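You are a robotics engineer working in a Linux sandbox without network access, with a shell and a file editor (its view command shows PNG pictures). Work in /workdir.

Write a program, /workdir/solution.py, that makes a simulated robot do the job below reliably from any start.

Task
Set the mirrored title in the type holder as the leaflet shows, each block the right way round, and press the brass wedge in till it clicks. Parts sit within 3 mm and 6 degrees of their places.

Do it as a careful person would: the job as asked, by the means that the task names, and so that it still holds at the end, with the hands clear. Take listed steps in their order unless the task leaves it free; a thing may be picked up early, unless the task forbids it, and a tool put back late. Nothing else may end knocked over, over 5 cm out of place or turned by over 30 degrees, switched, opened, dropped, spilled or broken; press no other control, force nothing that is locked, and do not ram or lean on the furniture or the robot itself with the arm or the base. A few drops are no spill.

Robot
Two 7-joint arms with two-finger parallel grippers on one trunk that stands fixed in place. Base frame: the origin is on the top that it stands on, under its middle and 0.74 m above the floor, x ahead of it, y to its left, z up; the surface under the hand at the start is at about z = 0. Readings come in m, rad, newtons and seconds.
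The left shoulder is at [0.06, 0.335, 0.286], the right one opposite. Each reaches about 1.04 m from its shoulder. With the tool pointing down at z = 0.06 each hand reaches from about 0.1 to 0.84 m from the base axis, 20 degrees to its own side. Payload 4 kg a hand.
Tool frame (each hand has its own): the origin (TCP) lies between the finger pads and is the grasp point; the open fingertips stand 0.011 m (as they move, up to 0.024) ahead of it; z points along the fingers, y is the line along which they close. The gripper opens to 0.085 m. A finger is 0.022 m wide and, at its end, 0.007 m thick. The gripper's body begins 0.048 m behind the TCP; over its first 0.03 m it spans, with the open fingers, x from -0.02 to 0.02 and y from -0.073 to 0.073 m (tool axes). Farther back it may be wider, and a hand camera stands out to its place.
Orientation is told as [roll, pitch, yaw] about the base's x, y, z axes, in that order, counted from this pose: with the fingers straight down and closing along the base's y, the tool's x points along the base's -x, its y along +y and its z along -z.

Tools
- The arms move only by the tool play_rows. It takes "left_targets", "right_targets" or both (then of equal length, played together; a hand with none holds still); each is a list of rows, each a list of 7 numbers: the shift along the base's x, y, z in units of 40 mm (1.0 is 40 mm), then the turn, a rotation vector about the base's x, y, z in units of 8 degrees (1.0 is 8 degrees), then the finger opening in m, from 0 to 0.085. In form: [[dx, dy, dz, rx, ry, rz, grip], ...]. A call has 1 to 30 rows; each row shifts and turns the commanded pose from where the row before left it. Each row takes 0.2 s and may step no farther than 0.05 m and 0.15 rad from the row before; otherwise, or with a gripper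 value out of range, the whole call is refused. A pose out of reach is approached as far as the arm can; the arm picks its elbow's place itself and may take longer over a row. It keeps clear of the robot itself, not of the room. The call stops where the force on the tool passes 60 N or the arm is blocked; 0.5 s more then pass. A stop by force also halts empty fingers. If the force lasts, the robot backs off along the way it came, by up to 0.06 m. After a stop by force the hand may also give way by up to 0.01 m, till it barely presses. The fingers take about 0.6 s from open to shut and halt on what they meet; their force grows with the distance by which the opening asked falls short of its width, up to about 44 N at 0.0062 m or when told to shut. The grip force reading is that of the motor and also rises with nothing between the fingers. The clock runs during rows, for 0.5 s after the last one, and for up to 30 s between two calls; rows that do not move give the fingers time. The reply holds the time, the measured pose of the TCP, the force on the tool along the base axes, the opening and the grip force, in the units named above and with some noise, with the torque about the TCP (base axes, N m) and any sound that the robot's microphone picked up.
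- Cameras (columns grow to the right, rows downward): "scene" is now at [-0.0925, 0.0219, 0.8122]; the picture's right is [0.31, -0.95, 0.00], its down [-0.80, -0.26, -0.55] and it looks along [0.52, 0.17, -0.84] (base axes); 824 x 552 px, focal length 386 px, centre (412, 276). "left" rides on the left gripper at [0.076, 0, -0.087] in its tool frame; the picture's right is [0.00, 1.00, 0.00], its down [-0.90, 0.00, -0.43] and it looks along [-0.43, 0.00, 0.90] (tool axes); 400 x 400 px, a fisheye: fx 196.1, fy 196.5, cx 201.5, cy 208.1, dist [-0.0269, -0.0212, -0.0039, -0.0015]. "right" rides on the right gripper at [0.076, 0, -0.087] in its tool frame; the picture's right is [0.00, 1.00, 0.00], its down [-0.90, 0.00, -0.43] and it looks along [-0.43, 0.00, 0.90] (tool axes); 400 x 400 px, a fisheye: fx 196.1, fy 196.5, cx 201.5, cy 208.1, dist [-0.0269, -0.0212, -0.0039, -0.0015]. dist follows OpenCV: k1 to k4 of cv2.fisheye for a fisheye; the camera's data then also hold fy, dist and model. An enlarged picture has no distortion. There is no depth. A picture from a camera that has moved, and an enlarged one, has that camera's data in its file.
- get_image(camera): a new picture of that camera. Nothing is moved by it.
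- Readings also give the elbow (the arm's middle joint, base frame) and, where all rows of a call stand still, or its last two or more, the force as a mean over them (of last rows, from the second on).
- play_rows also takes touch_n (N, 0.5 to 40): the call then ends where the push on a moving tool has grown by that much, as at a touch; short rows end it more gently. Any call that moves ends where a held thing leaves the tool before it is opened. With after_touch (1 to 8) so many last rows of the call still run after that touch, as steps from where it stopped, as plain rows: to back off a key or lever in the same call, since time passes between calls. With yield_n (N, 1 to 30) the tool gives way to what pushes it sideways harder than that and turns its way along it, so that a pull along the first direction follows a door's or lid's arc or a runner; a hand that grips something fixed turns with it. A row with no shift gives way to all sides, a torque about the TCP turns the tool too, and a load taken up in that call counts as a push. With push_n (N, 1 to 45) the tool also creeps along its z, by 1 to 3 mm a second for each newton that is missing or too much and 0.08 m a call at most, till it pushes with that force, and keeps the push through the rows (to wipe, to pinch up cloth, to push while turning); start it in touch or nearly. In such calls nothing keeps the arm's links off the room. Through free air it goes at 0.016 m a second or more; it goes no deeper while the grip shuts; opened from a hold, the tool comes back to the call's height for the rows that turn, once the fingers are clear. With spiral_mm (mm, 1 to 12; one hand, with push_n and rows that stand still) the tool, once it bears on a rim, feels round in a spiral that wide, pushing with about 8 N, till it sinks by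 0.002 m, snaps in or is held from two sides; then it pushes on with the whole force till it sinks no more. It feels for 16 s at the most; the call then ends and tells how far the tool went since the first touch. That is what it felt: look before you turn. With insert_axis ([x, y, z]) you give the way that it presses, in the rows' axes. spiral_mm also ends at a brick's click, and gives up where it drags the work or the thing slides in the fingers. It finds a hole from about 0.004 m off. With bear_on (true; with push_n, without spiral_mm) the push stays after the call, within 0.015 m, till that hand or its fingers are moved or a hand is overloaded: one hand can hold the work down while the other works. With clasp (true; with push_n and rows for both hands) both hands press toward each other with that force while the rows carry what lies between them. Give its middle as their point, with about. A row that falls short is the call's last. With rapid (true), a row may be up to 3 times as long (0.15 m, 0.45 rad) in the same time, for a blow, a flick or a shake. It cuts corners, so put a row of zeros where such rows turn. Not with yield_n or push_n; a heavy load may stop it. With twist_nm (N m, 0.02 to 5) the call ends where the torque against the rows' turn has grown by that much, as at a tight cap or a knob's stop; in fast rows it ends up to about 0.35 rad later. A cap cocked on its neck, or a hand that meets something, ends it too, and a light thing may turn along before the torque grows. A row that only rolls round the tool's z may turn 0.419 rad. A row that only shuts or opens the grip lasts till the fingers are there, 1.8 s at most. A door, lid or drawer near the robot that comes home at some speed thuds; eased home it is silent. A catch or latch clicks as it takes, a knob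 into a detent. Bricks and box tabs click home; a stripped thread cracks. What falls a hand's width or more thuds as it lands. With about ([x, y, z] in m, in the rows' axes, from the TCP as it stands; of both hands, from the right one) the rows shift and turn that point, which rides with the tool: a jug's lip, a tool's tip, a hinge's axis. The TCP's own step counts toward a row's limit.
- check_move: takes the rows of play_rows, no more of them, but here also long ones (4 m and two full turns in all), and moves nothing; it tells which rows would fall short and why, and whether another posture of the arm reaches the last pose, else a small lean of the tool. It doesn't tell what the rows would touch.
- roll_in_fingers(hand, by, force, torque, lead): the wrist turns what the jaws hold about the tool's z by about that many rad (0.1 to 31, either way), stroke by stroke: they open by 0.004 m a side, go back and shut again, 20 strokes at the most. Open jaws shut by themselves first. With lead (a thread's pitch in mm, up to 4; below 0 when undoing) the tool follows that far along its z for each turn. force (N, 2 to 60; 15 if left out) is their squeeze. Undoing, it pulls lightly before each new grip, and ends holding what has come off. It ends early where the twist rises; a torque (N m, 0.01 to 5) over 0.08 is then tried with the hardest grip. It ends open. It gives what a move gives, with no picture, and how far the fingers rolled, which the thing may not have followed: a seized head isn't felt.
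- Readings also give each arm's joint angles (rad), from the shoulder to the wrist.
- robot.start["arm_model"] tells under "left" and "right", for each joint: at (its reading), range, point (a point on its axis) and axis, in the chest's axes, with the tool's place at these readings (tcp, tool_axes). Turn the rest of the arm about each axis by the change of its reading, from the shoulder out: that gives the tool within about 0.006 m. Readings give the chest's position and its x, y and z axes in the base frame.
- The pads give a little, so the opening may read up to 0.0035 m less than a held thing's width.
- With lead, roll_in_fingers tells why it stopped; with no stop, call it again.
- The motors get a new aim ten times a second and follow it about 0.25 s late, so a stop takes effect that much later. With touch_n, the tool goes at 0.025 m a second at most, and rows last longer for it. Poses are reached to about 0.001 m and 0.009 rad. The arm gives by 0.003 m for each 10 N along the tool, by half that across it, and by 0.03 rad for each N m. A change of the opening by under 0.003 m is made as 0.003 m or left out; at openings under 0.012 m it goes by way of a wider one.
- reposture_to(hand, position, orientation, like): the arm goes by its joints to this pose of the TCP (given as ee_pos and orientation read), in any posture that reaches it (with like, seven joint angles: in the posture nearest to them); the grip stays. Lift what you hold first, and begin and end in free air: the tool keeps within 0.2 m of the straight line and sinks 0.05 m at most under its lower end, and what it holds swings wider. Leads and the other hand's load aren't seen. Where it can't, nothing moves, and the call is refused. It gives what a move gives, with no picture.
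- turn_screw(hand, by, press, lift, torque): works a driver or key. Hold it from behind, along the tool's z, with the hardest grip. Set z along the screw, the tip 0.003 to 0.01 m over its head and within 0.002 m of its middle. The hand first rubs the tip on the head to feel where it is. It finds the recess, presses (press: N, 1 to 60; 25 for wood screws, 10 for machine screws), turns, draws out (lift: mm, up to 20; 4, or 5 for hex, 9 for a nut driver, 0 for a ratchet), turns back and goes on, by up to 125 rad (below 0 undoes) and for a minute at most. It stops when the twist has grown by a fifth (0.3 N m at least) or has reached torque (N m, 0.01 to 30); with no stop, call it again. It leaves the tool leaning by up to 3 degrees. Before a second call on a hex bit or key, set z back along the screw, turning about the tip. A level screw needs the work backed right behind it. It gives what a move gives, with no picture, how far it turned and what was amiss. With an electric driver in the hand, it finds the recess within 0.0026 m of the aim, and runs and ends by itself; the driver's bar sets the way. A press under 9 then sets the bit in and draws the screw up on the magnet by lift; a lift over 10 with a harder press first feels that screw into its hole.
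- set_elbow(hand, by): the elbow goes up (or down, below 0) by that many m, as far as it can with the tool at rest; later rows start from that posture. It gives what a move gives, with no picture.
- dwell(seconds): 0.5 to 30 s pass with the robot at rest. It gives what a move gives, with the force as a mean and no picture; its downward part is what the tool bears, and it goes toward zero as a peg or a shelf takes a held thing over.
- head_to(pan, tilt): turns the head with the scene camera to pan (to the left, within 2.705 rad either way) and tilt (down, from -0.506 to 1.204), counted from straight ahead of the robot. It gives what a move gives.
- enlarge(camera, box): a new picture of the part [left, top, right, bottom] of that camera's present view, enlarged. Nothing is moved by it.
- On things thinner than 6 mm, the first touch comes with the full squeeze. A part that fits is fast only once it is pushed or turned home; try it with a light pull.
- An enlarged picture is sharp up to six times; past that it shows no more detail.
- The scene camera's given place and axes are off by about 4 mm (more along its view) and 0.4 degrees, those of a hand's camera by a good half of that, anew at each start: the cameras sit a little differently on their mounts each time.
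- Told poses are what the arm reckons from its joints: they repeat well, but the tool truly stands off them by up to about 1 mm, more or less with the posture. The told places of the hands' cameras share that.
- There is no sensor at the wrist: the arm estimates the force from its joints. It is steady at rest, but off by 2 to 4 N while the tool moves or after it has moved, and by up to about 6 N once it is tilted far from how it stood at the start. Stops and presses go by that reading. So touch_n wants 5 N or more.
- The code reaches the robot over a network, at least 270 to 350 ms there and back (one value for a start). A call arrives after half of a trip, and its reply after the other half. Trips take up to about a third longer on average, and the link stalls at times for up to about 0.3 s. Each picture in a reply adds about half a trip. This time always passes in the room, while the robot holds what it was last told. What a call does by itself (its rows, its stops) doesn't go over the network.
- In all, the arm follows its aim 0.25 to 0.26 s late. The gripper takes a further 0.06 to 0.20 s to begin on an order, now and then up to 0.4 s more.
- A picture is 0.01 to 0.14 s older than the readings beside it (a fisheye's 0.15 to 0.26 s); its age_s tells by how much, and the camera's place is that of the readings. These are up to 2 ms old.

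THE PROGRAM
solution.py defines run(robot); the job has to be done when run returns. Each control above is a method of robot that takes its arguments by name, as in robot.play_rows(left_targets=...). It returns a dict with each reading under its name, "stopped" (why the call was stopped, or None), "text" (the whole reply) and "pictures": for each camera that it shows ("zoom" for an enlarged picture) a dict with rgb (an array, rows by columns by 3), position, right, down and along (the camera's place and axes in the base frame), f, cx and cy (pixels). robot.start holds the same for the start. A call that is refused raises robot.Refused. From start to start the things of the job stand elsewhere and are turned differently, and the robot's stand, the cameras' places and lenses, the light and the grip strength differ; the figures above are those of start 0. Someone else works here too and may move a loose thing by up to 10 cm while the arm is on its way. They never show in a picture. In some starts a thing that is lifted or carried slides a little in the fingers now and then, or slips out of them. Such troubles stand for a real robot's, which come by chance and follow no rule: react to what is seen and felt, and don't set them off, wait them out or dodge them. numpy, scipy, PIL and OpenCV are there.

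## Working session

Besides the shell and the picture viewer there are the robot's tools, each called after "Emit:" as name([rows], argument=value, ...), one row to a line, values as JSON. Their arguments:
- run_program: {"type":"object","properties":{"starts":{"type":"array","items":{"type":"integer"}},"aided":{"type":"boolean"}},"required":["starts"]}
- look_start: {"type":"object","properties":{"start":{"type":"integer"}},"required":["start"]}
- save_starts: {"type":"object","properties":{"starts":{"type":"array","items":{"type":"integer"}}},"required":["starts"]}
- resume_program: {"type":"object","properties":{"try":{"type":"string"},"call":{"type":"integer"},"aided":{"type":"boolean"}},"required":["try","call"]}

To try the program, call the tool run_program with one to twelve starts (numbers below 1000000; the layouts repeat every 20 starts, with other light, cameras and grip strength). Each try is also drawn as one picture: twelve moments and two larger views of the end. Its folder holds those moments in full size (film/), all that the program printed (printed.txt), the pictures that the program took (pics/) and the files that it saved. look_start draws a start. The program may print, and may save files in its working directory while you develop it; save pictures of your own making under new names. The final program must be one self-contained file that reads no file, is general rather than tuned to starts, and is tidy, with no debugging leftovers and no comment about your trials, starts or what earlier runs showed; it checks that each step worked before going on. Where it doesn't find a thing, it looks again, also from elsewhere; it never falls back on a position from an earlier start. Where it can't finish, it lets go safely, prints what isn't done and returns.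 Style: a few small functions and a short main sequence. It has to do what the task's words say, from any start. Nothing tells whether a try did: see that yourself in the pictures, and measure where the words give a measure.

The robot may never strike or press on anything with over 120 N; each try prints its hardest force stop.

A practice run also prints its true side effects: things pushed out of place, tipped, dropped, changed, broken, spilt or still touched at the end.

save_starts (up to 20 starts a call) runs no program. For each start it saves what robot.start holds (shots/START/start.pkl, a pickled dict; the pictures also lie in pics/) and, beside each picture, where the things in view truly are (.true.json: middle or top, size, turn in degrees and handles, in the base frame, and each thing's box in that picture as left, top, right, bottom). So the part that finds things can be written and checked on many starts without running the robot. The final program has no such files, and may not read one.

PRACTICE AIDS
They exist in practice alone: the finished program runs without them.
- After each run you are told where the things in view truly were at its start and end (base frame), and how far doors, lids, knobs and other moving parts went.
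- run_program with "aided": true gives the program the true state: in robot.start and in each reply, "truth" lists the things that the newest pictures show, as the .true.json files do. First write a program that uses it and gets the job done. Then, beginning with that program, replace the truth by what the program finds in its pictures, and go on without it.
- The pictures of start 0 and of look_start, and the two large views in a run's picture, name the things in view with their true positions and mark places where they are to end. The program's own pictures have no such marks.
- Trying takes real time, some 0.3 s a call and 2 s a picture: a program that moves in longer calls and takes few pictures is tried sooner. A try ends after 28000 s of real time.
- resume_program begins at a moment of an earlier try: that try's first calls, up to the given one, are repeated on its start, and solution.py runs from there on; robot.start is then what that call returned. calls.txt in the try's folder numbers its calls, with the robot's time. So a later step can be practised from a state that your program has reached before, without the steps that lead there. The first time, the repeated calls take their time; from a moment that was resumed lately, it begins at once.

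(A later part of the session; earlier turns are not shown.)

```bash
cd /workdir; cat src/a_model.py src/b_see.py
```

```text
"""Set the mirrored title in the type holder and lock it with the brass wedge.

Lengths are in mm and angles in degrees; poses are 4 x 4 matrices. A part's frame has its origin
in the middle of its foot, x along its width and y toward the top of its letter. The holder's frame
lies on the bench under its middle, x along the rows toward the wedge, y toward the leaflet.
"""
from collections import namedtuple
from contextlib import suppress
from functools import lru_cache, partial
from itertools import chain, islice, product

import cv2
import numpy as np
from numpy.linalg import inv, norm
from scipy import ndimage
from scipy.spatial.transform import Rotation

# ---------------------------------------------------------------- the things of the job

Part = namedtuple("Part", "name pose")


def arc(x, y, rx, ry, first, last):
    angles = np.radians(np.linspace(first, last, 30))
    return list(zip(x + rx * np.cos(angles), y + ry * np.sin(angles)))


# The middle lines of the raised, mirrored letters.
STROKES = {
    "Y": [[(-7.7, 10.9), (0, -1.1), (7.7, 10.9)], [(0, -1.1), (0, -10.9)]],
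    "B": [[(7.2, .65), *arc(.3, 5.8, 6.05, 5.1, 270, 90), (7.2, 10.9), (7.2, -10.9),
           *arc(-.7, -5.1, 6.5, 5.8, 270, 90), (7.2, .65)]],
    "A": [[(-8.7, -10.9), (0, 10.9), (8.7, -10.9)], [(-6, -4.6), (6, -4.6)]],
    "heart": [[(0, -3.1), *arc(3.55, 2.85, 1.6, 1.6, -45, 150), (0, 0),
               *arc(-3.55, 2.85, 1.6, 1.6, 30, 225), (0, -3.1)]],
    "L": [[(5.2, 10.9), (5.2, -10.9), (-5.2, -10.9)]],
    "R": [[(6.7, -.9), *arc(-.2, 5, 5.8, 5.9, 270, 90), (6.7, 10.9), (6.7, -10.9)], [(.6, -.9), (-6.7, -10.9)]],
    "I": [[(0, 10.9), (0, -10.9)]],
    "G": [[*arc(0, 0, 8.2, 10.9, 132, -172), (-1.4, -1.5)]],
}
WIDTHS = {"Y": 23, "B": 22, "A": 25, "heart": 17, "L": 18, "R": 21, "I": 12, "G": 24}
SIZE = {**{name: (width, 30, 23) for name, width in WIDTHS.items()},
        "wedge": (84, 11.4, 21)}
EITHER_WAY = ("I", "wedge")        # these look the same after half a turn
BODY, STROKE = 20, 4.2             # height of a block under its letter, width of a stroke
FLOOR, RAIL = 8, 18                # heights of the holder's channels and rails
LEFT_WALL, WEDGE_AT = -52.7, 46.1  # along the holder's x
PLATE = 160, 116, 2 * RAIL         # a box round the holder's origin that holds all of it
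LEAFLET_AT = 175                   # the bench is free up to here along the holder's y

# The title as the leaflet shows it from above: the rows' y, and their blocks from left to right.
TITLE = ((27.45, ("Y", "B", "A", "B")), (-27.45, ("heart", "L", "R", "I", "G")))


class Trouble(Exception):
    """A step did not work out."""


class Stuck(Exception):
    """There is nothing more to try."""


# ---------------------------------------------------------------- geometry

def pose(x=0., y=0., z=0., yaw=0., pitch=0., roll=0.):
    result = np.eye(4)
    result[:3, :3] = Rotation.from_euler("xyz", [roll, pitch, yaw], degrees=True).as_matrix()
    result[:3, 3] = x, y, z
    return result


def apply(frame, points):
    return np.asarray(points) @ frame[:3, :3].T + frame[:3, 3]


def yaw_of(frame):
    return np.degrees(np.arctan2(frame[1, 0], frame[0, 0]))


def lean_of(frame):
    return np.degrees(np.arccos(np.clip(frame[2, 2], -1, 1)))


def turn_between(a, b):
    """The rotation vector, in base axes, that takes pose a to pose b."""
    return Rotation.from_matrix(b[:3, :3] @ a[:3, :3].T).as_rotvec(degrees=True)


def distance(a, b):
    return norm(a[:3, 3] - b[:3, 3])


def level_distance(a, b):
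    return norm(a[:2, 3] - b[:2, 3])


def near(a, b, shift, turn):
    return distance(a, b) < shift and norm(turn_between(a, b)) < turn


def raised(frame, by):
    return pose(z=by) @ frame


def blend(a, b, share):
    """The pose that lies this share of the way from a to b."""
    result = a + share * (b - a)
    result[:3, :3] = Rotation.from_rotvec(share * turn_between(a, b), degrees=True).as_matrix() @ a[:3, :3]
    return result


def upright(frame):
    """A pose with its lean taken out."""
    yaw = np.arctan2(frame[1, 0] - frame[0, 1], frame[0, 0] + frame[1, 1])
    return pose(*frame[:3, 3], np.degrees(yaw))


def unit(vectors):
    return vectors / norm(vectors, axis=-1, keepdims=True)


# The ways in which a part can rest, upright first.
FACES = pose(), pose(roll=90), pose(roll=-90), pose(pitch=90), pose(pitch=-90), pose(roll=180)


def middle(part):
    return part.pose @ pose(z=SIZE[part.name][2] / 2)


def around(name, centre):
    """A part with its middle at a pose."""
    return Part(name, centre @ pose(z=-SIZE[name][2] / 2))


def height_on(name, face):
    return abs(face[2, :3]) @ SIZE[name]


def resting(name, spot, face):
    return around(name, raised(spot, height_on(name, face) / 2) @ face)


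def apart(a, b):
    return distance(middle(a), middle(b))


def gaps(centre, size, points):
    """How far points lie from a box."""
    return norm(np.maximum(abs(apply(inv(centre), points)) - np.array(size) / 2, 0), axis=-1)


def slots():
    """The places of the blocks and of the wedge in the holder's frame, in the leaflet's order."""
    for y, row in TITLE:
        x = LEFT_WALL
        for name in row:
            yield Part(name, pose(x + WIDTHS[name] / 2, y, FLOOR))
            x += WIDTHS[name]
    yield Part("wedge", pose(WEDGE_AT, 0, FLOOR, 90))


# ---------------------------------------------------------------- seeing

# Colour contrasts, as weights of log red, green and blue.
LIGHT, INK, WOOD, BRASS = np.float32([[1 / 3] * 3, [1, -2, 1], [1, 0, -1], [0, 1, -1]])
WIDE = 12, 8, 6, 4, 2, 1, .8       # narrowing reaches of the search for the holder's edges


def camera_pose(picture):
    result = np.eye(4)
    result[:3, :3] = np.transpose([picture["right"], picture["down"], picture["along"]])
    result[:3, 3] = 1000 * np.asarray(picture["position"])
    return result


class View:
    """A picture without distortion; fix corrects the told pose of its camera, gains its colour cast."""

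    def __init__(self, picture, fix=np.eye(4), gains=1):
        self.pose = camera_pose(picture) @ fix
        self.focal, self.centre = picture["f"], np.array([picture["cx"], picture["cy"]])
        self.rgb = cv2.GaussianBlur(np.float32(picture["rgb"] * gains), (0, 0), .7)

    def eye(self, frame):
        return (inv(frame) @ self.pose)[:3, 3]

    def pixels(self, frame, points):
        seen = apply(inv(self.pose) @ frame, points)
        return self.centre + self.focal * seen[..., :2] / np.maximum(seen[..., 2:], 1)

    def shows(self, pixels):
        return ((pixels > 2) & (pixels < np.array(self.rgb.shape[1::-1]) - 3)).all(-1)

    def colours(self, pixels):
        return cv2.remap(self.rgb, np.float32(pixels), None, cv2.INTER_LINEAR, borderMode=cv2.BORDER_REPLICATE)

    def contrast(self, pixels, weights):
        """A colour contrast at rows of pixels; 0 outside the picture."""
        return self.shows(pixels) * (np.log(self.colours(pixels) + 8) @ weights)

    def covered(self, parts, margin):
        """Which pixels these parts cover when they are grown by a margin."""
        mask = np.zeros(self.rgb.shape[:2], np.uint8)
        for part in parts:
            corners = np.array([*product((-.5, .5), repeat=3)]) * np.add(SIZE[part.name], 2 * margin)
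            cv2.fillConvexPoly(mask, cv2.convexHull(np.int32(self.pixels(middle(part), corners))), 1)
        return mask

    def flat(self, plane, half, step=1):
        """The log colours on a square of a plane (rows along its y), and which of them are in the picture."""
        x, y = np.meshgrid(*[np.arange(-half, half + step / 2, step / 2)] * 2)
        pixels = self.pixels(plane, np.dstack([x, y, 0 * x]))
        colours = cv2.GaussianBlur(self.colours(pixels), (3, 3), 0)[::2, ::2]
        return np.log(colours + 8), self.shows(pixels)[::2, ::2]


@lru_cache(None)
def letter_mask(name, grown=0.):
    """A letter's face on a square of 40 mm, 10 pixels to the mm."""
    canvas = np.ones((401, 401), np.uint8)
    cv2.polylines(canvas, [np.int32(np.round(200 + 10 * np.array(line))) for line in STROKES[name]], False, 0)
    return cv2.distanceTransform(canvas, cv2.DIST_L2, 0) <= 10 * (STROKE / 2 + grown)


@lru_cache(None)
def letter_outline(name):
    """Points round a letter and their outward normals."""
    contours = cv2.findContours(np.uint8(letter_mask(name)), cv2.RETR_LIST, cv2.CHAIN_APPROX_NONE)[0]
    x, y = np.vstack([contour[::10, 0] for contour in contours]).T
    slope_y, slope_x = np.gradient(cv2.GaussianBlur(np.float32(letter_mask(name)), (0, 0), 3))
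    normals = -np.c_[slope_x[y, x], slope_y[y, x]]
    return (np.c_[x, y] - 200) / 10, unit(normals)


@lru_cache(None)
def hull(name):
    """Points on the edges of a part's body, the edges' directions, and the normals of the two faces at each."""
    width, length, height = SIZE[name]
    side = [(4, 0), (length / 2, 6.4), (length / 2, height)] if name == "wedge" else [(length / 2, 0), (length / 2, BODY)]
    ring = np.array([(0, y, z) for y, z in side] + [(0, -y, z) for y, z in side[::-1]])
    runs, x = np.roll(ring, -1, axis=0) - ring, np.array([1, 0, 0])
    normals = unit(np.cross(runs, x))
    lines = [(ring[i] - width / 2 * x, width * x, normals[i - 1], normals[i]) for i in range(len(ring))]
    lines += [(ring[i] + width / 2 * end, runs[i], end, normals[i]) for i in range(len(ring)) for end in (-x, x)]
    return np.stack([(start + share * run, unit(run), *faces) for start, run, *faces in lines
                     for share in np.linspace(.1, .9, int(4 + norm(run) / 2.5))], axis=1)


def rectangle(half_x, half_y, corner):
    """Points round a rectangle and their outward normals."""
    xs, ys = (np.linspace(corner - half, half - corner, 30) for half in (half_x, half_y))
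    samples = [(x, side * half_y, 0, side) for side in (-1, 1) for x in xs]
    samples += [(side * half_x, y, side, 0) for side in (-1, 1) for y in ys]
    return np.hsplit(np.array(samples), 2)


# The edges of a model are those that show from eye, a point in the model's frame. Each sample of one
# holds a point, the edge's direction, a direction across it, and a contrast that falls that way.

def level_edges(points, normals, z, contrast):
    outward = np.c_[normals, 0 * normals[:, 0]]
    return np.stack([np.c_[points, z + outward[:, 2]], np.cross(outward, [0, 0, 1]), outward, 0 * outward + contrast], 1)


def facing(points, normals, eye):
    return ((eye[:2] - points) * normals).sum(1)


def body_edges(name, eye):
    """A body's outline, and the creases round the face that is most in view."""
    points, along, *faces = hull(name)
    shown = np.array([(unit(eye - points) * normals).sum(1) for normals in faces])
    creased = (shown.min(0) > .15) & (shown.max(0) > shown.max() - .2) & ((faces[0] * faces[1]).sum(1) < .5)
    contrast = np.where(creased[:, None], LIGHT, BRASS + LIGHT / 4 if name == "wedge" else WOOD)
    outward = np.where((shown[0] < shown[1])[:, None], *faces)
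    return np.stack([points, along, outward, contrast], 1)[creased | (shown.prod(0) < 0)]


def face_edges(name, eye):
    """The edges of a block's letter, or of the wedge's top."""
    height = SIZE[name][2]
    if name == "wedge":
        samples = body_edges(name, eye)
        return samples[samples[:, 0, 2] == height]
    outline = letter_outline(name)
    return level_edges(*outline, np.where(facing(*outline, eye) > 0, BODY, height), INK)


def part_edges(name, eye):
    if name == "wedge" or unit(eye)[2] < .6:
        return body_edges(name, eye)
    return np.vstack([body_edges(name, eye), face_edges(name, eye)])


def held_edges(name, eye):
    """A part's edges without the ends of a block, which the pads cover."""
    samples = part_edges(name, eye)
    return samples[abs(samples[:, 0, 1]) < 14.5]


def middle_rail_edges(first, last, eye):
    points = np.array([(x, y) for x in np.arange(first, last, 2) for y in (-10.5, 10.5)])
    normals = np.sign(points) * [0, 1]
    return level_edges(points, normals, RAIL, LIGHT)[facing(points, normals, eye) > -.4 * eye[2]]


def holder_edges(eye):
    """The outline of the holder's plate and the upper edges of its rails' bevels."""
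    plate, (rim, outward) = rectangle(79.8, 57.8, 6), rectangle(54.4, 44.45, 4)
    overhang = facing(*plate, eye)
    return np.vstack([level_edges(*plate, 6.9, -LIGHT)[(overhang < 0) & (overhang * abs(plate[1][:, 1]) > -.35 * eye[2])],
                      level_edges(rim, -outward, RAIL, LIGHT)[facing(rim, -outward, eye) > -.4 * eye[2]],
                      middle_rail_edges(-50, 37, eye)])


def trace_edges(view, edges, frame, reach):
    """Look for each edge sample within reach of where frame puts it.

    Returns the samples, their normals in the picture, the pixels found, and which of them are real edges.
    """
    points, direction, outward, contrast = edges(view.eye(frame)).transpose(1, 0, 2)
    at = view.pixels(frame, points)
    along = unit(view.pixels(frame, points + .1 * direction) - at)
    across = along[:, ::-1] * [1, -1]
    across *= np.sign(((view.pixels(frame, points + .1 * outward) - at) * across).sum(1, keepdims=True))
    span = np.ceil(max(2, reach * view.focal / distance(frame, view.pose))) + 1
    steps = np.arange(-span, span + .1, .25)
    lines = at[:, None] + steps[:, None] * across[:, None]
    profile = np.mean([view.colours(lines + shift * along[:, None]) for shift in (-2, -1, 0, 1, 2)], axis=0)
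    before, after = profile[:, :-8], profile[:, 8:]
    fall = (np.log((before + 8) / (after + 8)) * contrast[:, None]).sum(2)
    best = (np.maximum(fall, 0) * norm(before - after, axis=2)).argmax(1)
    real = (fall[np.arange(len(best)), best] > .07) & (best > 0) & (best < fall.shape[1] - 1) & view.shows(at)
    return points, across, at + steps[best + 4, None] * across, real


def support(view, edges, frame):
    """The share of the model's edges that the picture shows where frame puts them."""
    points, across, found, real = trace_edges(view, edges, frame, .8)
    slack = max(1, .35 * view.focal / distance(frame, view.pose))
    return np.mean(real & (abs(((view.pixels(frame, points) - found) * across).sum(1)) < slack))


def fit(views, edges, frames, spread, reaches):
    """The parameters, about 0 within spread, for which frames(parameters) lays the edges on the views."""
    spread = np.array(spread, float)
    values = np.zeros(len(spread))
    for reach in reaches:
        traces = [trace_edges(view, edges, frame, reach) for view, frame in zip(views, frames(values))]

        def misses(trial):
            return np.concatenate([((view.pixels(frame, points) - found) * across).sum(1)[real] for view, frame,
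                                   (points, across, found, real) in zip(views, frames(trial * spread), traces)])

        scaled = values / spread
        slopes = np.transpose([(misses(scaled + step) - misses(scaled)) / .01 for step in .01 * np.eye(len(spread))])
        for _ in range(8):
            miss = misses(scaled)
            typical = max(.4, reach / 2, 1.5 * np.median(abs(miss))) if len(miss) else 1
            weighted = slopes.T / (1 + (miss / typical) ** 2) / (3 * typical) ** 2
            scaled -= np.linalg.solve(weighted @ slopes + np.eye(len(spread)), weighted @ miss + scaled)
        values = scaled * spread
    return values


def refine(views, part, spread, model=part_edges):
    """The support for a part fitted to views, and that part. Spread: x, y, z, yaw, pitch and roll about its middle."""
    edges, pivot = partial(model, part.name), upright(middle(part))

    def frames(values):
        return [pivot @ pose(*values) @ inv(pivot) @ part.pose] * len(views)

    wide = part.name == "wedge" and model is part_edges or len(views) > 1
    fitted = frames(fit(views, edges, frames, spread, (12, 8, 4) * wide + (2.5, 1.5, 1, .6)))[0]
    return np.mean([support(view, edges, fitted) for view in views]), Part(part.name, fitted)


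def turned(image, yaw):
    middle = (len(image) - 1) / 2
    return cv2.warpAffine(image, cv2.getRotationMatrix2D((middle, middle), -yaw, 1), image.shape)


def likeliest_first(guesses):
    return [guess for _, guess in sorted(guesses, key=lambda pair: -pair[0])]


@lru_cache(None)
def template(name, yaw):
    """Rewards colour on a letter, or on the wedge, and punishes it close around; 1 pixel to the mm."""
    if name == "wedge":
        x, y = abs(np.mgrid[-55:56, -55:56][::-1])
        core, rest = (x < 41) & (y < 6), (x < 53) & (y < 18) & ((x > 46) | (y > 12))
        return turned(np.float32(core / core.sum() - rest / rest.sum()), yaw)
    x, y = abs(np.mgrid[-200:201, -200:201][::-1]) / 10
    core, rest = letter_mask(name, -.7), (x < WIDTHS[name] / 2) & (y < 15) & ~letter_mask(name, 1.5)
    kernel = cv2.blur(np.float32(100 * (core / core.sum() - 1.5 * rest / rest.sum())), (10, 10))
    return turned(kernel, yaw)[::10, ::10].copy()


def spot_parts(view, plane, half):
    """Rough guesses at the parts that the patches of ink or brass over a square of a plane belong to."""
    for names, height, contrast, level, reach in ((WIDTHS, 21, INK, .23, 8), (["wedge"], 11, BRASS, .55, 30)):
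        colours, shown = view.flat(plane @ pose(z=height), half + 45)
        colour = np.float32(shown * np.clip(1.2 * (colours @ contrast / level - 1) + .5, 0, 1))
        _, _, stats, middles = cv2.connectedComponentsWithStats(np.uint8(colour > .5))
        for area, middle in zip(stats[1:, cv2.CC_STAT_AREA], middles[1:]):
            if area < 40 or max(abs(middle - half - 45)) > half:
                continue
            guesses = []
            for name in names:
                patch = cv2.getRectSubPix(colour, (len(template(name, 0)) + 2 * reach,) * 2, tuple(middle))
                for yaws in [range(0, 180, 5)] if name in EITHER_WAY else [range(0, 180, 10), range(180, 360, 10)]:
                    scores = np.array([cv2.matchTemplate(patch, template(name, yaw), cv2.TM_CCORR) for yaw in yaws])
                    turn, row, column = np.unravel_index(scores.argmax(), scores.shape)
                    x, y = middle + (column, row) - reach - half - 45
                    guesses.append((scores.max(), Part(name, plane @ pose(x, y, 0, yaws[turn]))))
            yield from likeliest_first(guess for guess in guesses if guess[0] > .35)[:3]


def find_parts(view, plane, half, expected=()):
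    """The upright parts on a square of a plane whose edges bear them out."""
    fits = [refine([view], guess, (4, 4, 4, 8, .1, .1)) for guess in (*spot_parts(view, plane, half), *expected)]
    found = []
    for part in likeliest_first(fit for fit in fits if fit[0] > .7):
        if all(apart(part, other) > 10 for other in found):
            found.append(part)
    return found


def spot_lumps(views, name, place, known):
    """The middles of the lumps round a place, nearest first, that have a part's colour in all views and are not known parts."""
    points = np.mgrid[-90:91:2, -90:91:2, 2:94:2].transpose(1, 2, 3, 0) + [*place[:2, 3], 0]
    weights, level, thinnest, join = (BRASS, .43, 3, 20) if name == "wedge" else (WOOD + INK / 2, .23, 4, 1)
    coloured, explained = True, 0
    for view in views:
        pixels = view.pixels(np.eye(4), points.reshape(len(points), -1, 3))
        coloured &= view.contrast(pixels, weights) > level
        explained += cv2.remap(view.covered(known, 1.5), np.float32(pixels), None, cv2.INTER_NEAREST)
    solid = (coloured & ((explained < 2) | (name == "wedge"))).reshape(points.shape[:3])
    solid = ndimage.binary_opening(solid, np.ones((thinnest, thinnest, thinnest + 1)))
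    labels, count = ndimage.label(ndimage.maximum_filter(solid, join))       # glare may split the wedge
    lumps = [points[solid & (labels == label)] for label in range(1, count + 1)]
    return sorted((pose(*lump.mean(0)) for lump in lumps if len(lump) > 5 * thinnest ** 3), key=partial(distance, place))[:3]


def inked(views, part):
    """From -1 to 1, how well the views bear out ink where a block's letter should show."""
    points = np.array([(*point, BODY + 2) for line in STROKES.get(part.name, ()) for point in line])
    shares = [np.mean(view.contrast(view.pixels(part.pose, [points * [.9, .9, 1]]), INK) > .2)
              for view in views if len(points) and view.eye(part.pose)[2] > BODY]
    return 2 * np.mean(shares) - 1 if shares else 0


def fit_lump(views, name, lump):
    """The ways in which a part of this name, resting on any face, explains a lump; the likeliest first."""
    x, y, z = lump[:3, 3]
    guesses = [around(name, pose(x, y, np.clip(z, height_on(name, face) / 2 + 3, 46), yaw) @ face)
               for yaw in range(0, 360, 24) for face in FACES]
    fits = [refine(views, guess, (5, 5, 8, 15, 12, 12)) for guess in guesses]
    fits += [refine(views, Part(name, part.pose @ pose(share * SIZE[name][0])), (5, 5, 8, 15, 12, 12))
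             for part in likeliest_first(fits)[:6] for share in (-.3, -.15, .15, .3)]
    return likeliest_first((score + .2 * inked(views, part), part) for score, part in fits if score > .55)


def spot_holders(view):
    """Rough poses of dark, even plates of the holder's size on the bench, the likeliest first; either end may be +x."""
    plane, half, step = pose(350, 100), 450, 3
    colours, shown = view.flat(raised(plane, 12), half, step)
    light = colours @ LIGHT
    x, y = abs(np.mgrid[-120:121:step, -120:121:step][::-1])
    plate, margin = (x < 79) & (y < 57), (x < 96) & (y < 74) & ((x > 83) | (y > 61))
    kernels = (turned(np.float32(margin / margin.sum() - plate / plate.sum()), yaw) for yaw in range(0, 180, 3))
    scores = np.array([cv2.filter2D(light, -1, kernel - kernel.mean()) for kernel in kernels])
    best = scores.max(0) * cv2.erode(np.uint8(shown), np.ones((41, 41)))
    guesses = []
    for row, column in np.argwhere((best > .2) & (best == cv2.dilate(best, np.ones((21, 21))))):
        guess = plane @ pose(step * column - half, step * row - half, 0, 3 * scores[:, row, column].argmax())
        unevenness = np.std(view.flat(raised(guess, 12), 45, step)[0] @ LIGHT)
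        guesses.append((best[row, column] - 2 * unevenness, guess))
    return likeliest_first(guesses)[:3]


def fit_holder(view, guess):
    """The holder's pose near a rough guess, or None."""
    holder = guess @ pose(*fit([view], holder_edges, lambda values: [guess @ pose(*values)], (10, 10, 8, 3, .3, .3), WIDE))
    ends = [holder, holder @ pose(yaw=180)]
    joined = [support(view, lambda eye: middle_rail_edges(-52, -41, eye), end) for end in ends]
    holder = ends[np.argmax(joined)]
    return holder if max(joined) > min(joined) + .25 and support(view, holder_edges, holder) > .45 else None


def calibrate(views, holder, spread):
    """The holder's pose, free within spread, and the correction of a camera's mount that fit its views of it."""
    def frames(values):
        return [view.pose @ inv(view.pose @ pose(*values[6:])) @ holder @ pose(*values[:6]) for view in views]

    values = fit(views, holder_edges, frames, (*spread, 5, 5, 8, .4, .4, .4), WIDE)
    if np.mean([support(view, holder_edges, frame) for view, frame in zip(views, frames(values))]) < .45:
        raise Trouble("the holder does not show clearly")
    return holder @ pose(*values[:6]), pose(*values[6:])


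def white_balance(views):
    """The gains that turn the bench grey, which makes up most of the brighter half of these views."""
    colours = np.vstack([view.rgb.reshape(-1, 3) for view in views])
    bench = np.median(colours[colours @ LIGHT >= np.median(colours @ LIGHT)], axis=0)
    return bench.mean() / bench


def uneven(colours):
    """Where a picture of log colours shows an edge."""
    return cv2.morphologyEx(cv2.blur(colours, (2, 2)), cv2.MORPH_GRADIENT, np.ones((3, 3))).max(2) > .1


def blank_spots(view, plane, half, radius):
    """Places on a square of a plane with nothing but even colour round them, the nearest to its middle first."""
    colours, shown = view.flat(plane, half, 2)
    disc = cv2.getStructuringElement(cv2.MORPH_ELLIPSE, (radius + 1, radius + 1))
    blank = cv2.erode(np.uint8(shown & ~uneven(colours)), disc, borderValue=0)
    return [plane @ pose(x, y) for y, x in sorted(10 * np.argwhere(blank[::5, ::5]) - half, key=norm)]


def way_out(view, part, directions):
    """The shift in one of these directions that slides a part over the least clutter to a place with room round it."""
    clutter = uneven(np.log(view.rgb + 8)) & (view.covered([part], 4) == 0)

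    def cost(shift):
        way = [Part(part.name, pose(*step) @ part.pose) for step in np.linspace(0 * shift, shift, 12)]
        return (clutter * (3 * view.covered(way, 0) + view.covered(way[-1:], 14))).sum() + norm(shift)

    return min((length * unit(direction * [1, 1, 0]) for direction in directions for length in (25, 50, 75, 100)), key=cost)
```

```bash
cd /workdir; cat src/c_arm.py src/d_plan.py
```

```text
# ---------------------------------------------------------------- the robot
# A hand's frame has its origin between the fingertips, z back along the fingers, y along their
# closing; its camera is on the -x side.

TCP = pose(z=24)
WRIST = pose(z=333.5)
REACH = 255, 715                   # least and greatest distance from shoulder to wrist
TRAVEL = 53                        # fingertip height at which a held part clears all others
LOOKOUT = 110                      # and at which the open hand clears them however they lie
PARKED = {"left": (75, 280), "right": (30, 480)}    # bearing from the shoulder, and height


def above(hand):
    """The pose over a grip in which the hand and its load are clear of all parts."""
    return raised(hand, max(TRAVEL - hand[2, 3], 32 + lean_of(hand)))


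class Camera:
    def __init__(self, robot, name, picture, carrier=lambda: np.eye(4)):
        self.robot, self.name, self.lens, self.carrier = robot, name, picture, carrier
        self.mount = inv(carrier()) @ camera_pose(picture)
        self.fix, self.gains = np.eye(4), 1

    def calibrate(self, views, holder, spread):
        """Learn the mount and the colour cast from views of the holder; returns the holder's pose, free within spread."""
        holder, fix = calibrate(views, holder, spread)
        self.fix, self.gains = self.fix @ fix, self.gains * white_balance(views)
        return holder

    def look(self, frame, half):
        """An enlarged view of what lies within half of a frame's origin."""
        eye = self.carrier() @ self.mount
        seen = (inv(eye) @ frame)[:3, 3]
        off_axis = max(norm(seen[:2]), 1e-6)
        spread = np.arctan2(off_axis, seen[2]) if "dist" in self.lens else off_axis / max(seen[2], 1)
        centre = [self.lens["cx"], self.lens["cy"]] + self.lens["f"] * spread * seen[:2] / off_axis
        size, margin = self.lens["rgb"].shape[1::-1], self.lens["f"] * half / norm(seen)
        low, high = np.clip([centre - margin, centre + margin], 0, size)
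        if min(high - low) < 10:
            raise Trouble(f"the {self.name} camera cannot see the place")
        reply = self.robot.enlarge(camera=self.name, box=[int(value) for value in (*low, *high)])
        return View({**reply["pictures"]["zoom"], "position": eye[:3, 3] / 1000}, self.fix, self.gains)


class Arm:
    def __init__(self, robot, side):
        self.robot, self.side, self.sign = robot, side, 1 if side == "left" else -1
        self.shoulder = np.array([60, 330 * self.sign, 286])
        bearing, height = PARKED[side]
        self.home = pose(*self.shoulder[:2], height, bearing) @ pose(x=290, yaw=180)
        self.note(robot.start)
        self.aim, self.opening = self.hand, 85
        self.taken_at = None
        self.camera = Camera(robot, side, robot.start["pictures"][side], lambda: self.hand)

    def note(self, reply):
        roll, pitch, yaw = np.degrees(reply[f"{self.side}_orientation"])
        self.hand = pose(*1000 * np.array(reply[f"{self.side}_ee_pos"]), yaw, pitch, roll) @ inv(TCP)
        self.gap = 1000 * reply[f"{self.side}_opening"]
        self.elbow = 1000 * np.array(reply[f"{self.side}_elbow"]) - self.shoulder

    def to_wrist(self, hand):
        return (hand @ WRIST)[:3, 3] - self.shoulder

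    def bearing(self, hand):
        x, y, _ = self.to_wrist(hand)
        return np.degrees(np.arctan2(y, x))

    def twist(self, hand):
        """The hand's turn against the arm, 0 to 360; the last joint cannot pass through 0."""
        return (yaw_of(upright(hand)) - self.bearing(hand)) % 360

    def outward(self, hand):
        """The level direction across the arm, to its own side."""
        return self.sign * pose(yaw=self.bearing(hand))[:3, 1]

    def reaches(self, hand):
        """Whether a pose is in reach, without an outward lean that would swing the elbow out."""
        return (REACH[0] < norm(self.to_wrist(hand)) < REACH[1] and 25 < self.twist(hand) < 335
                and self.outward(hand) @ hand[:3, 2] < .6 * (hand[2, 2] - .48))

    def tuck_elbow(self):
        """Raise an elbow that has drifted outward, where it could meet the room."""
        for _ in range(3):
            if self.elbow @ self.outward(self.hand) > 75:
                with suppress(self.robot.Refused):
                    self.note(self.robot.set_elbow(hand=self.side, by=.2))

    def path(self, start, goal, step=30, turn=7.5):
        """Poses on a way that curves round the shoulder."""
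        ends = []
        for end in start, goal:
            x, y, z = end[:3, 3] - self.shoulder
            ends.append([np.hypot(x, y), z, np.degrees(np.arctan2(y, x)), self.twist(end) + self.bearing(end),
                         *turn_between(upright(end), end)])
        _, _, swing, spin, *tilt = abs(np.subtract(*ends))
        count = np.ceil(max(1, distance(start, goal) / step, (max(spin, 2 * swing) + norm(tilt)) / turn))
        poses = []
        for radius, z, bearing, yaw, *lean in np.linspace(*ends, int(count) + 1)[1:]:
            hand = pose(*self.shoulder, bearing) @ pose(radius, 0, z, yaw - bearing)
            hand[:3, :3] = Rotation.from_rotvec(lean, degrees=True).as_matrix() @ hand[:3, :3]
            poses.append(hand)
        return poses

    def route(self, goals, *limits):
        return [hand for start, goal in zip([self.aim, *goals], goals) for hand in self.path(start, goal, *limits)]

    def rows(self, poses):
        tcps = [hand @ TCP for hand in [self.aim] + poses]
        return {f"{self.side}_targets": [[*map(float, (b - a)[:3, 3] / 40), *map(float, turn_between(a, b) / 8),
                                          self.opening / 1000] for a, b in zip(tcps, tcps[1:])]}

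    def can_pass(self, *goals):
        """Whether the robot finds the way through these poses in reach and clear of itself."""
        try:
            return "fall short" not in self.robot.check_move(**self.rows(self.route(goals, 200, 60)))["text"]
        except self.robot.Refused:
            return False

    def play(self, poses, **options):
        """Go through poses and return the reply; the commanded pose is kept track of in aim."""
        for first in range(0, len(poses), 20):
            piece = poses[first:first + 20]
            if not near(self.aim, piece[-1], 60, 20):
                self.tuck_elbow()
            reply = self.robot.play_rows(**self.rows(piece), **options)
            self.note(reply)
            if reply["stopped"] or distance(self.hand, piece[-1]) > 5:
                self.aim = self.hand
                break
            self.aim = piece[-1]
        return reply

    def move(self, goal):
        """Go through free air and come to rest."""
        for _ in range(3):
            stopped = self.play(self.route([goal]) + [goal, goal])["stopped"]
            if stopped:
                raise Trouble(stopped)
            if distance(self.hand, goal) < 2:
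                self.aim = blend(self.aim, self.hand, .3)
                return
            self.aim = self.hand
        raise Trouble(f"the {self.side} hand does not get there")

    def lift(self):
        self.move(above(self.aim))

    def rise(self):
        """Go straight up to the lookout's height, or as far as the arm gets."""
        if self.aim[2, 3] < LOOKOUT:
            self.play(self.route([raised(self.aim, LOOKOUT - self.aim[2, 3])]))

    def feel(self, goal, force=6, step=2):
        """Go straight toward a pose till the hand meets something; returns the reply."""
        start = self.aim
        reply = self.play(self.path(start, goal, step), touch_n=force)
        way = (goal - start)[:3, 3]
        if reply["stopped"]:
            self.aim = blend(start, goal, (self.hand - start)[:3, 3] @ way / (way @ way))
        return reply

    def slide(self, by):
        goal = pose(*by) @ self.aim
        self.play(self.path(self.aim, goal, 1) + [goal])

    def set_opening(self, opening):
        self.opening = opening
        self.play([self.aim] * 4)

    def holds(self):
        return self.taken_at is not None and self.gap > self.opening + 2.5

    def release(self):
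        self.set_opening(self.gap + 8)
        self.taken_at = None
        self.lift()

    def put_down(self, hand):
        """Carry the load to above a pose, lower it till it stands and let go."""
        self.move(above(hand))
        self.move(raised(hand, 20))
        self.feel(raised(hand, -8))
        self.release()

    def let_go(self):
        """Put a load back where it was taken and rise clear of the parts; returns where to look for the load."""
        self.rise()
        if self.holds():
            self.put_down(self.taken_at)
        came_from, self.taken_at = self.hand if self.taken_at is None else self.taken_at, None
        return blend(self.hand, came_from, 45 / max(45, distance(self.hand, came_from)))

    def lookout(self, place):
        """The upright pose in reach that is nearest to above a place, with the camera on the far side."""
        over = pose(*place[:2, 3])
        radius = np.clip(norm(self.to_wrist(over)[:2]), 270, 660)
        return pose(*self.shoulder[:2], LOOKOUT, self.bearing(over)) @ pose(radius, yaw=180)

    def views_round(self, place, turn):
        """Three views of a place, the hand turning by this much between them."""
        hands = [self.lookout(place) @ pose(yaw=yaw) for yaw in (-turn, 0, turn)]
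        self.opening, views = 85, []
        if level_distance(hands[0], place) > 150 or not self.can_pass(*hands):
            raise Trouble(f"the {self.side} hand cannot get near the place")
        for hand in hands:
            self.move(hand)
            views.append(self.camera.look(pose(*place[:2, 3], 15), 95))
        return views

    def park(self):
        """Take the hand out of the other's way and out of the head's view."""
        try:
            if not near(self.hand, self.home, 20, 10):
                self.move(self.home)
        except Trouble:
            self.rise()
            self.straighten()

    def straighten(self):
        """Park by the joints, from any posture, with the elbow up."""
        like = np.radians([-self.sign * PARKED[self.side][0], 0, 0, 95, 0, 85, 0])
        self.note(self.robot.reposture_to(hand=self.side, position=list((self.home @ TCP)[:3, 3] / 1000),
                                          orientation=[0, 0, np.radians(yaw_of(self.home))], like=list(like)))
        self.aim = self.hand


# ---------------------------------------------------------------- choosing grips
# A grip is the pose of the hand in the frame of the part that it holds.

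Move = namedtuple("Move", "kind arm part grip target")      # kind: "set", "shift", "drag" or "push"


def setting_grips(name):
    """Upright grips on a block's ends that stay above the rails and leave the side toward its left neighbour free."""
    return [pose(max(0, 12 - SIZE[name][0] / 2), 0, 12.5, yaw) for yaw in (180, 0)]


def shifting_grips(name):
    """Grips from all round a part that stay clear of the bench on each face that it can be set down on."""
    half = np.array(SIZE[name]) / 2
    for across, angle, yaw in product((pose(), pose(yaw=90), pose(roll=90)), range(0, 360, 15), (180, 0)):
        grip = across @ pose(pitch=angle) @ pose(yaw=yaw)
        back = grip[:3, 2].round(3)
        depth = np.maximum(.6 * half - 6, 2.5 - half + 11 * np.sqrt(1 - back ** 2))
        grip[:3, 3] = np.sign(back) * (abs(back) > .6) * depth + [0, 0, half[2]]
        if span(name, grip) < 70:
            yield grip


def ways_round(part):
    return [part, Part(part.name, part.pose @ pose(yaw=180))] if part.name in EITHER_WAY else [part]


def span(name, grip):
    """A part's size along the closing of the fingers."""
    return round(abs(grip[:3, 1]) @ SIZE[name], 1)


def awkwardness(move):
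    """Grows with the hand's lean; the worst is to squeeze a block's letter."""
    on_letter = move.part.name != "wedge" and abs(move.grip[2, 1]) > .5
    return on_letter, round(max(lean_of(move.part.pose @ move.grip), lean_of(move.target @ move.grip)) / 5)


@lru_cache(None)
def hand_points(opening):
    """Points on the fingers, the knuckles, the gripper's body, the wrist and the camera."""
    points = np.array([*product(range(-11, 12, 2), opening / 2 + np.array([0, 3.5, 7]), (0, 4, 8, 14, 22)),
                       *product((-12, 0, 12), opening / 2 + np.array([0, 7, 14]), (30,)),
                       *product((-20, 0, 20), np.linspace(0, opening / 2 + 25, 4), (40, 55, 72, 87)),
                       *product((-40, 40), (0, 20, 40), (102, 120, 140, 200, 330)),
                       *product((-92, -74, -56), (0, 20), (98,))])
    return np.vstack([points, points * [1, -1, 1]])


def room(hand, opening, others, holder):
    """How far a hand keeps from the leaflet, other parts and the bench; the fingertips may come to rest a little early."""
    points = apply(hand, hand_points(opening))
    x, y, z = apply(inv(holder), points).T
    in_channel = (abs(x) < 52) & (abs(abs(y) - TITLE[0][0]) < 14.5)
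    ground = np.where(in_channel | (abs(x) > 68), FLOOR, RAIL) * (gaps(holder, PLATE, points * [1, 1, 0]) < 2)
    lowest = np.where(hand_points(opening)[:, 2] < 35, ground - 4, np.maximum(ground, 12))
    return min(min(z - lowest), min(LEAFLET_AT + .7 * z - y),
               *(gaps(middle(part), SIZE[part.name], points).min() for part in others))
```

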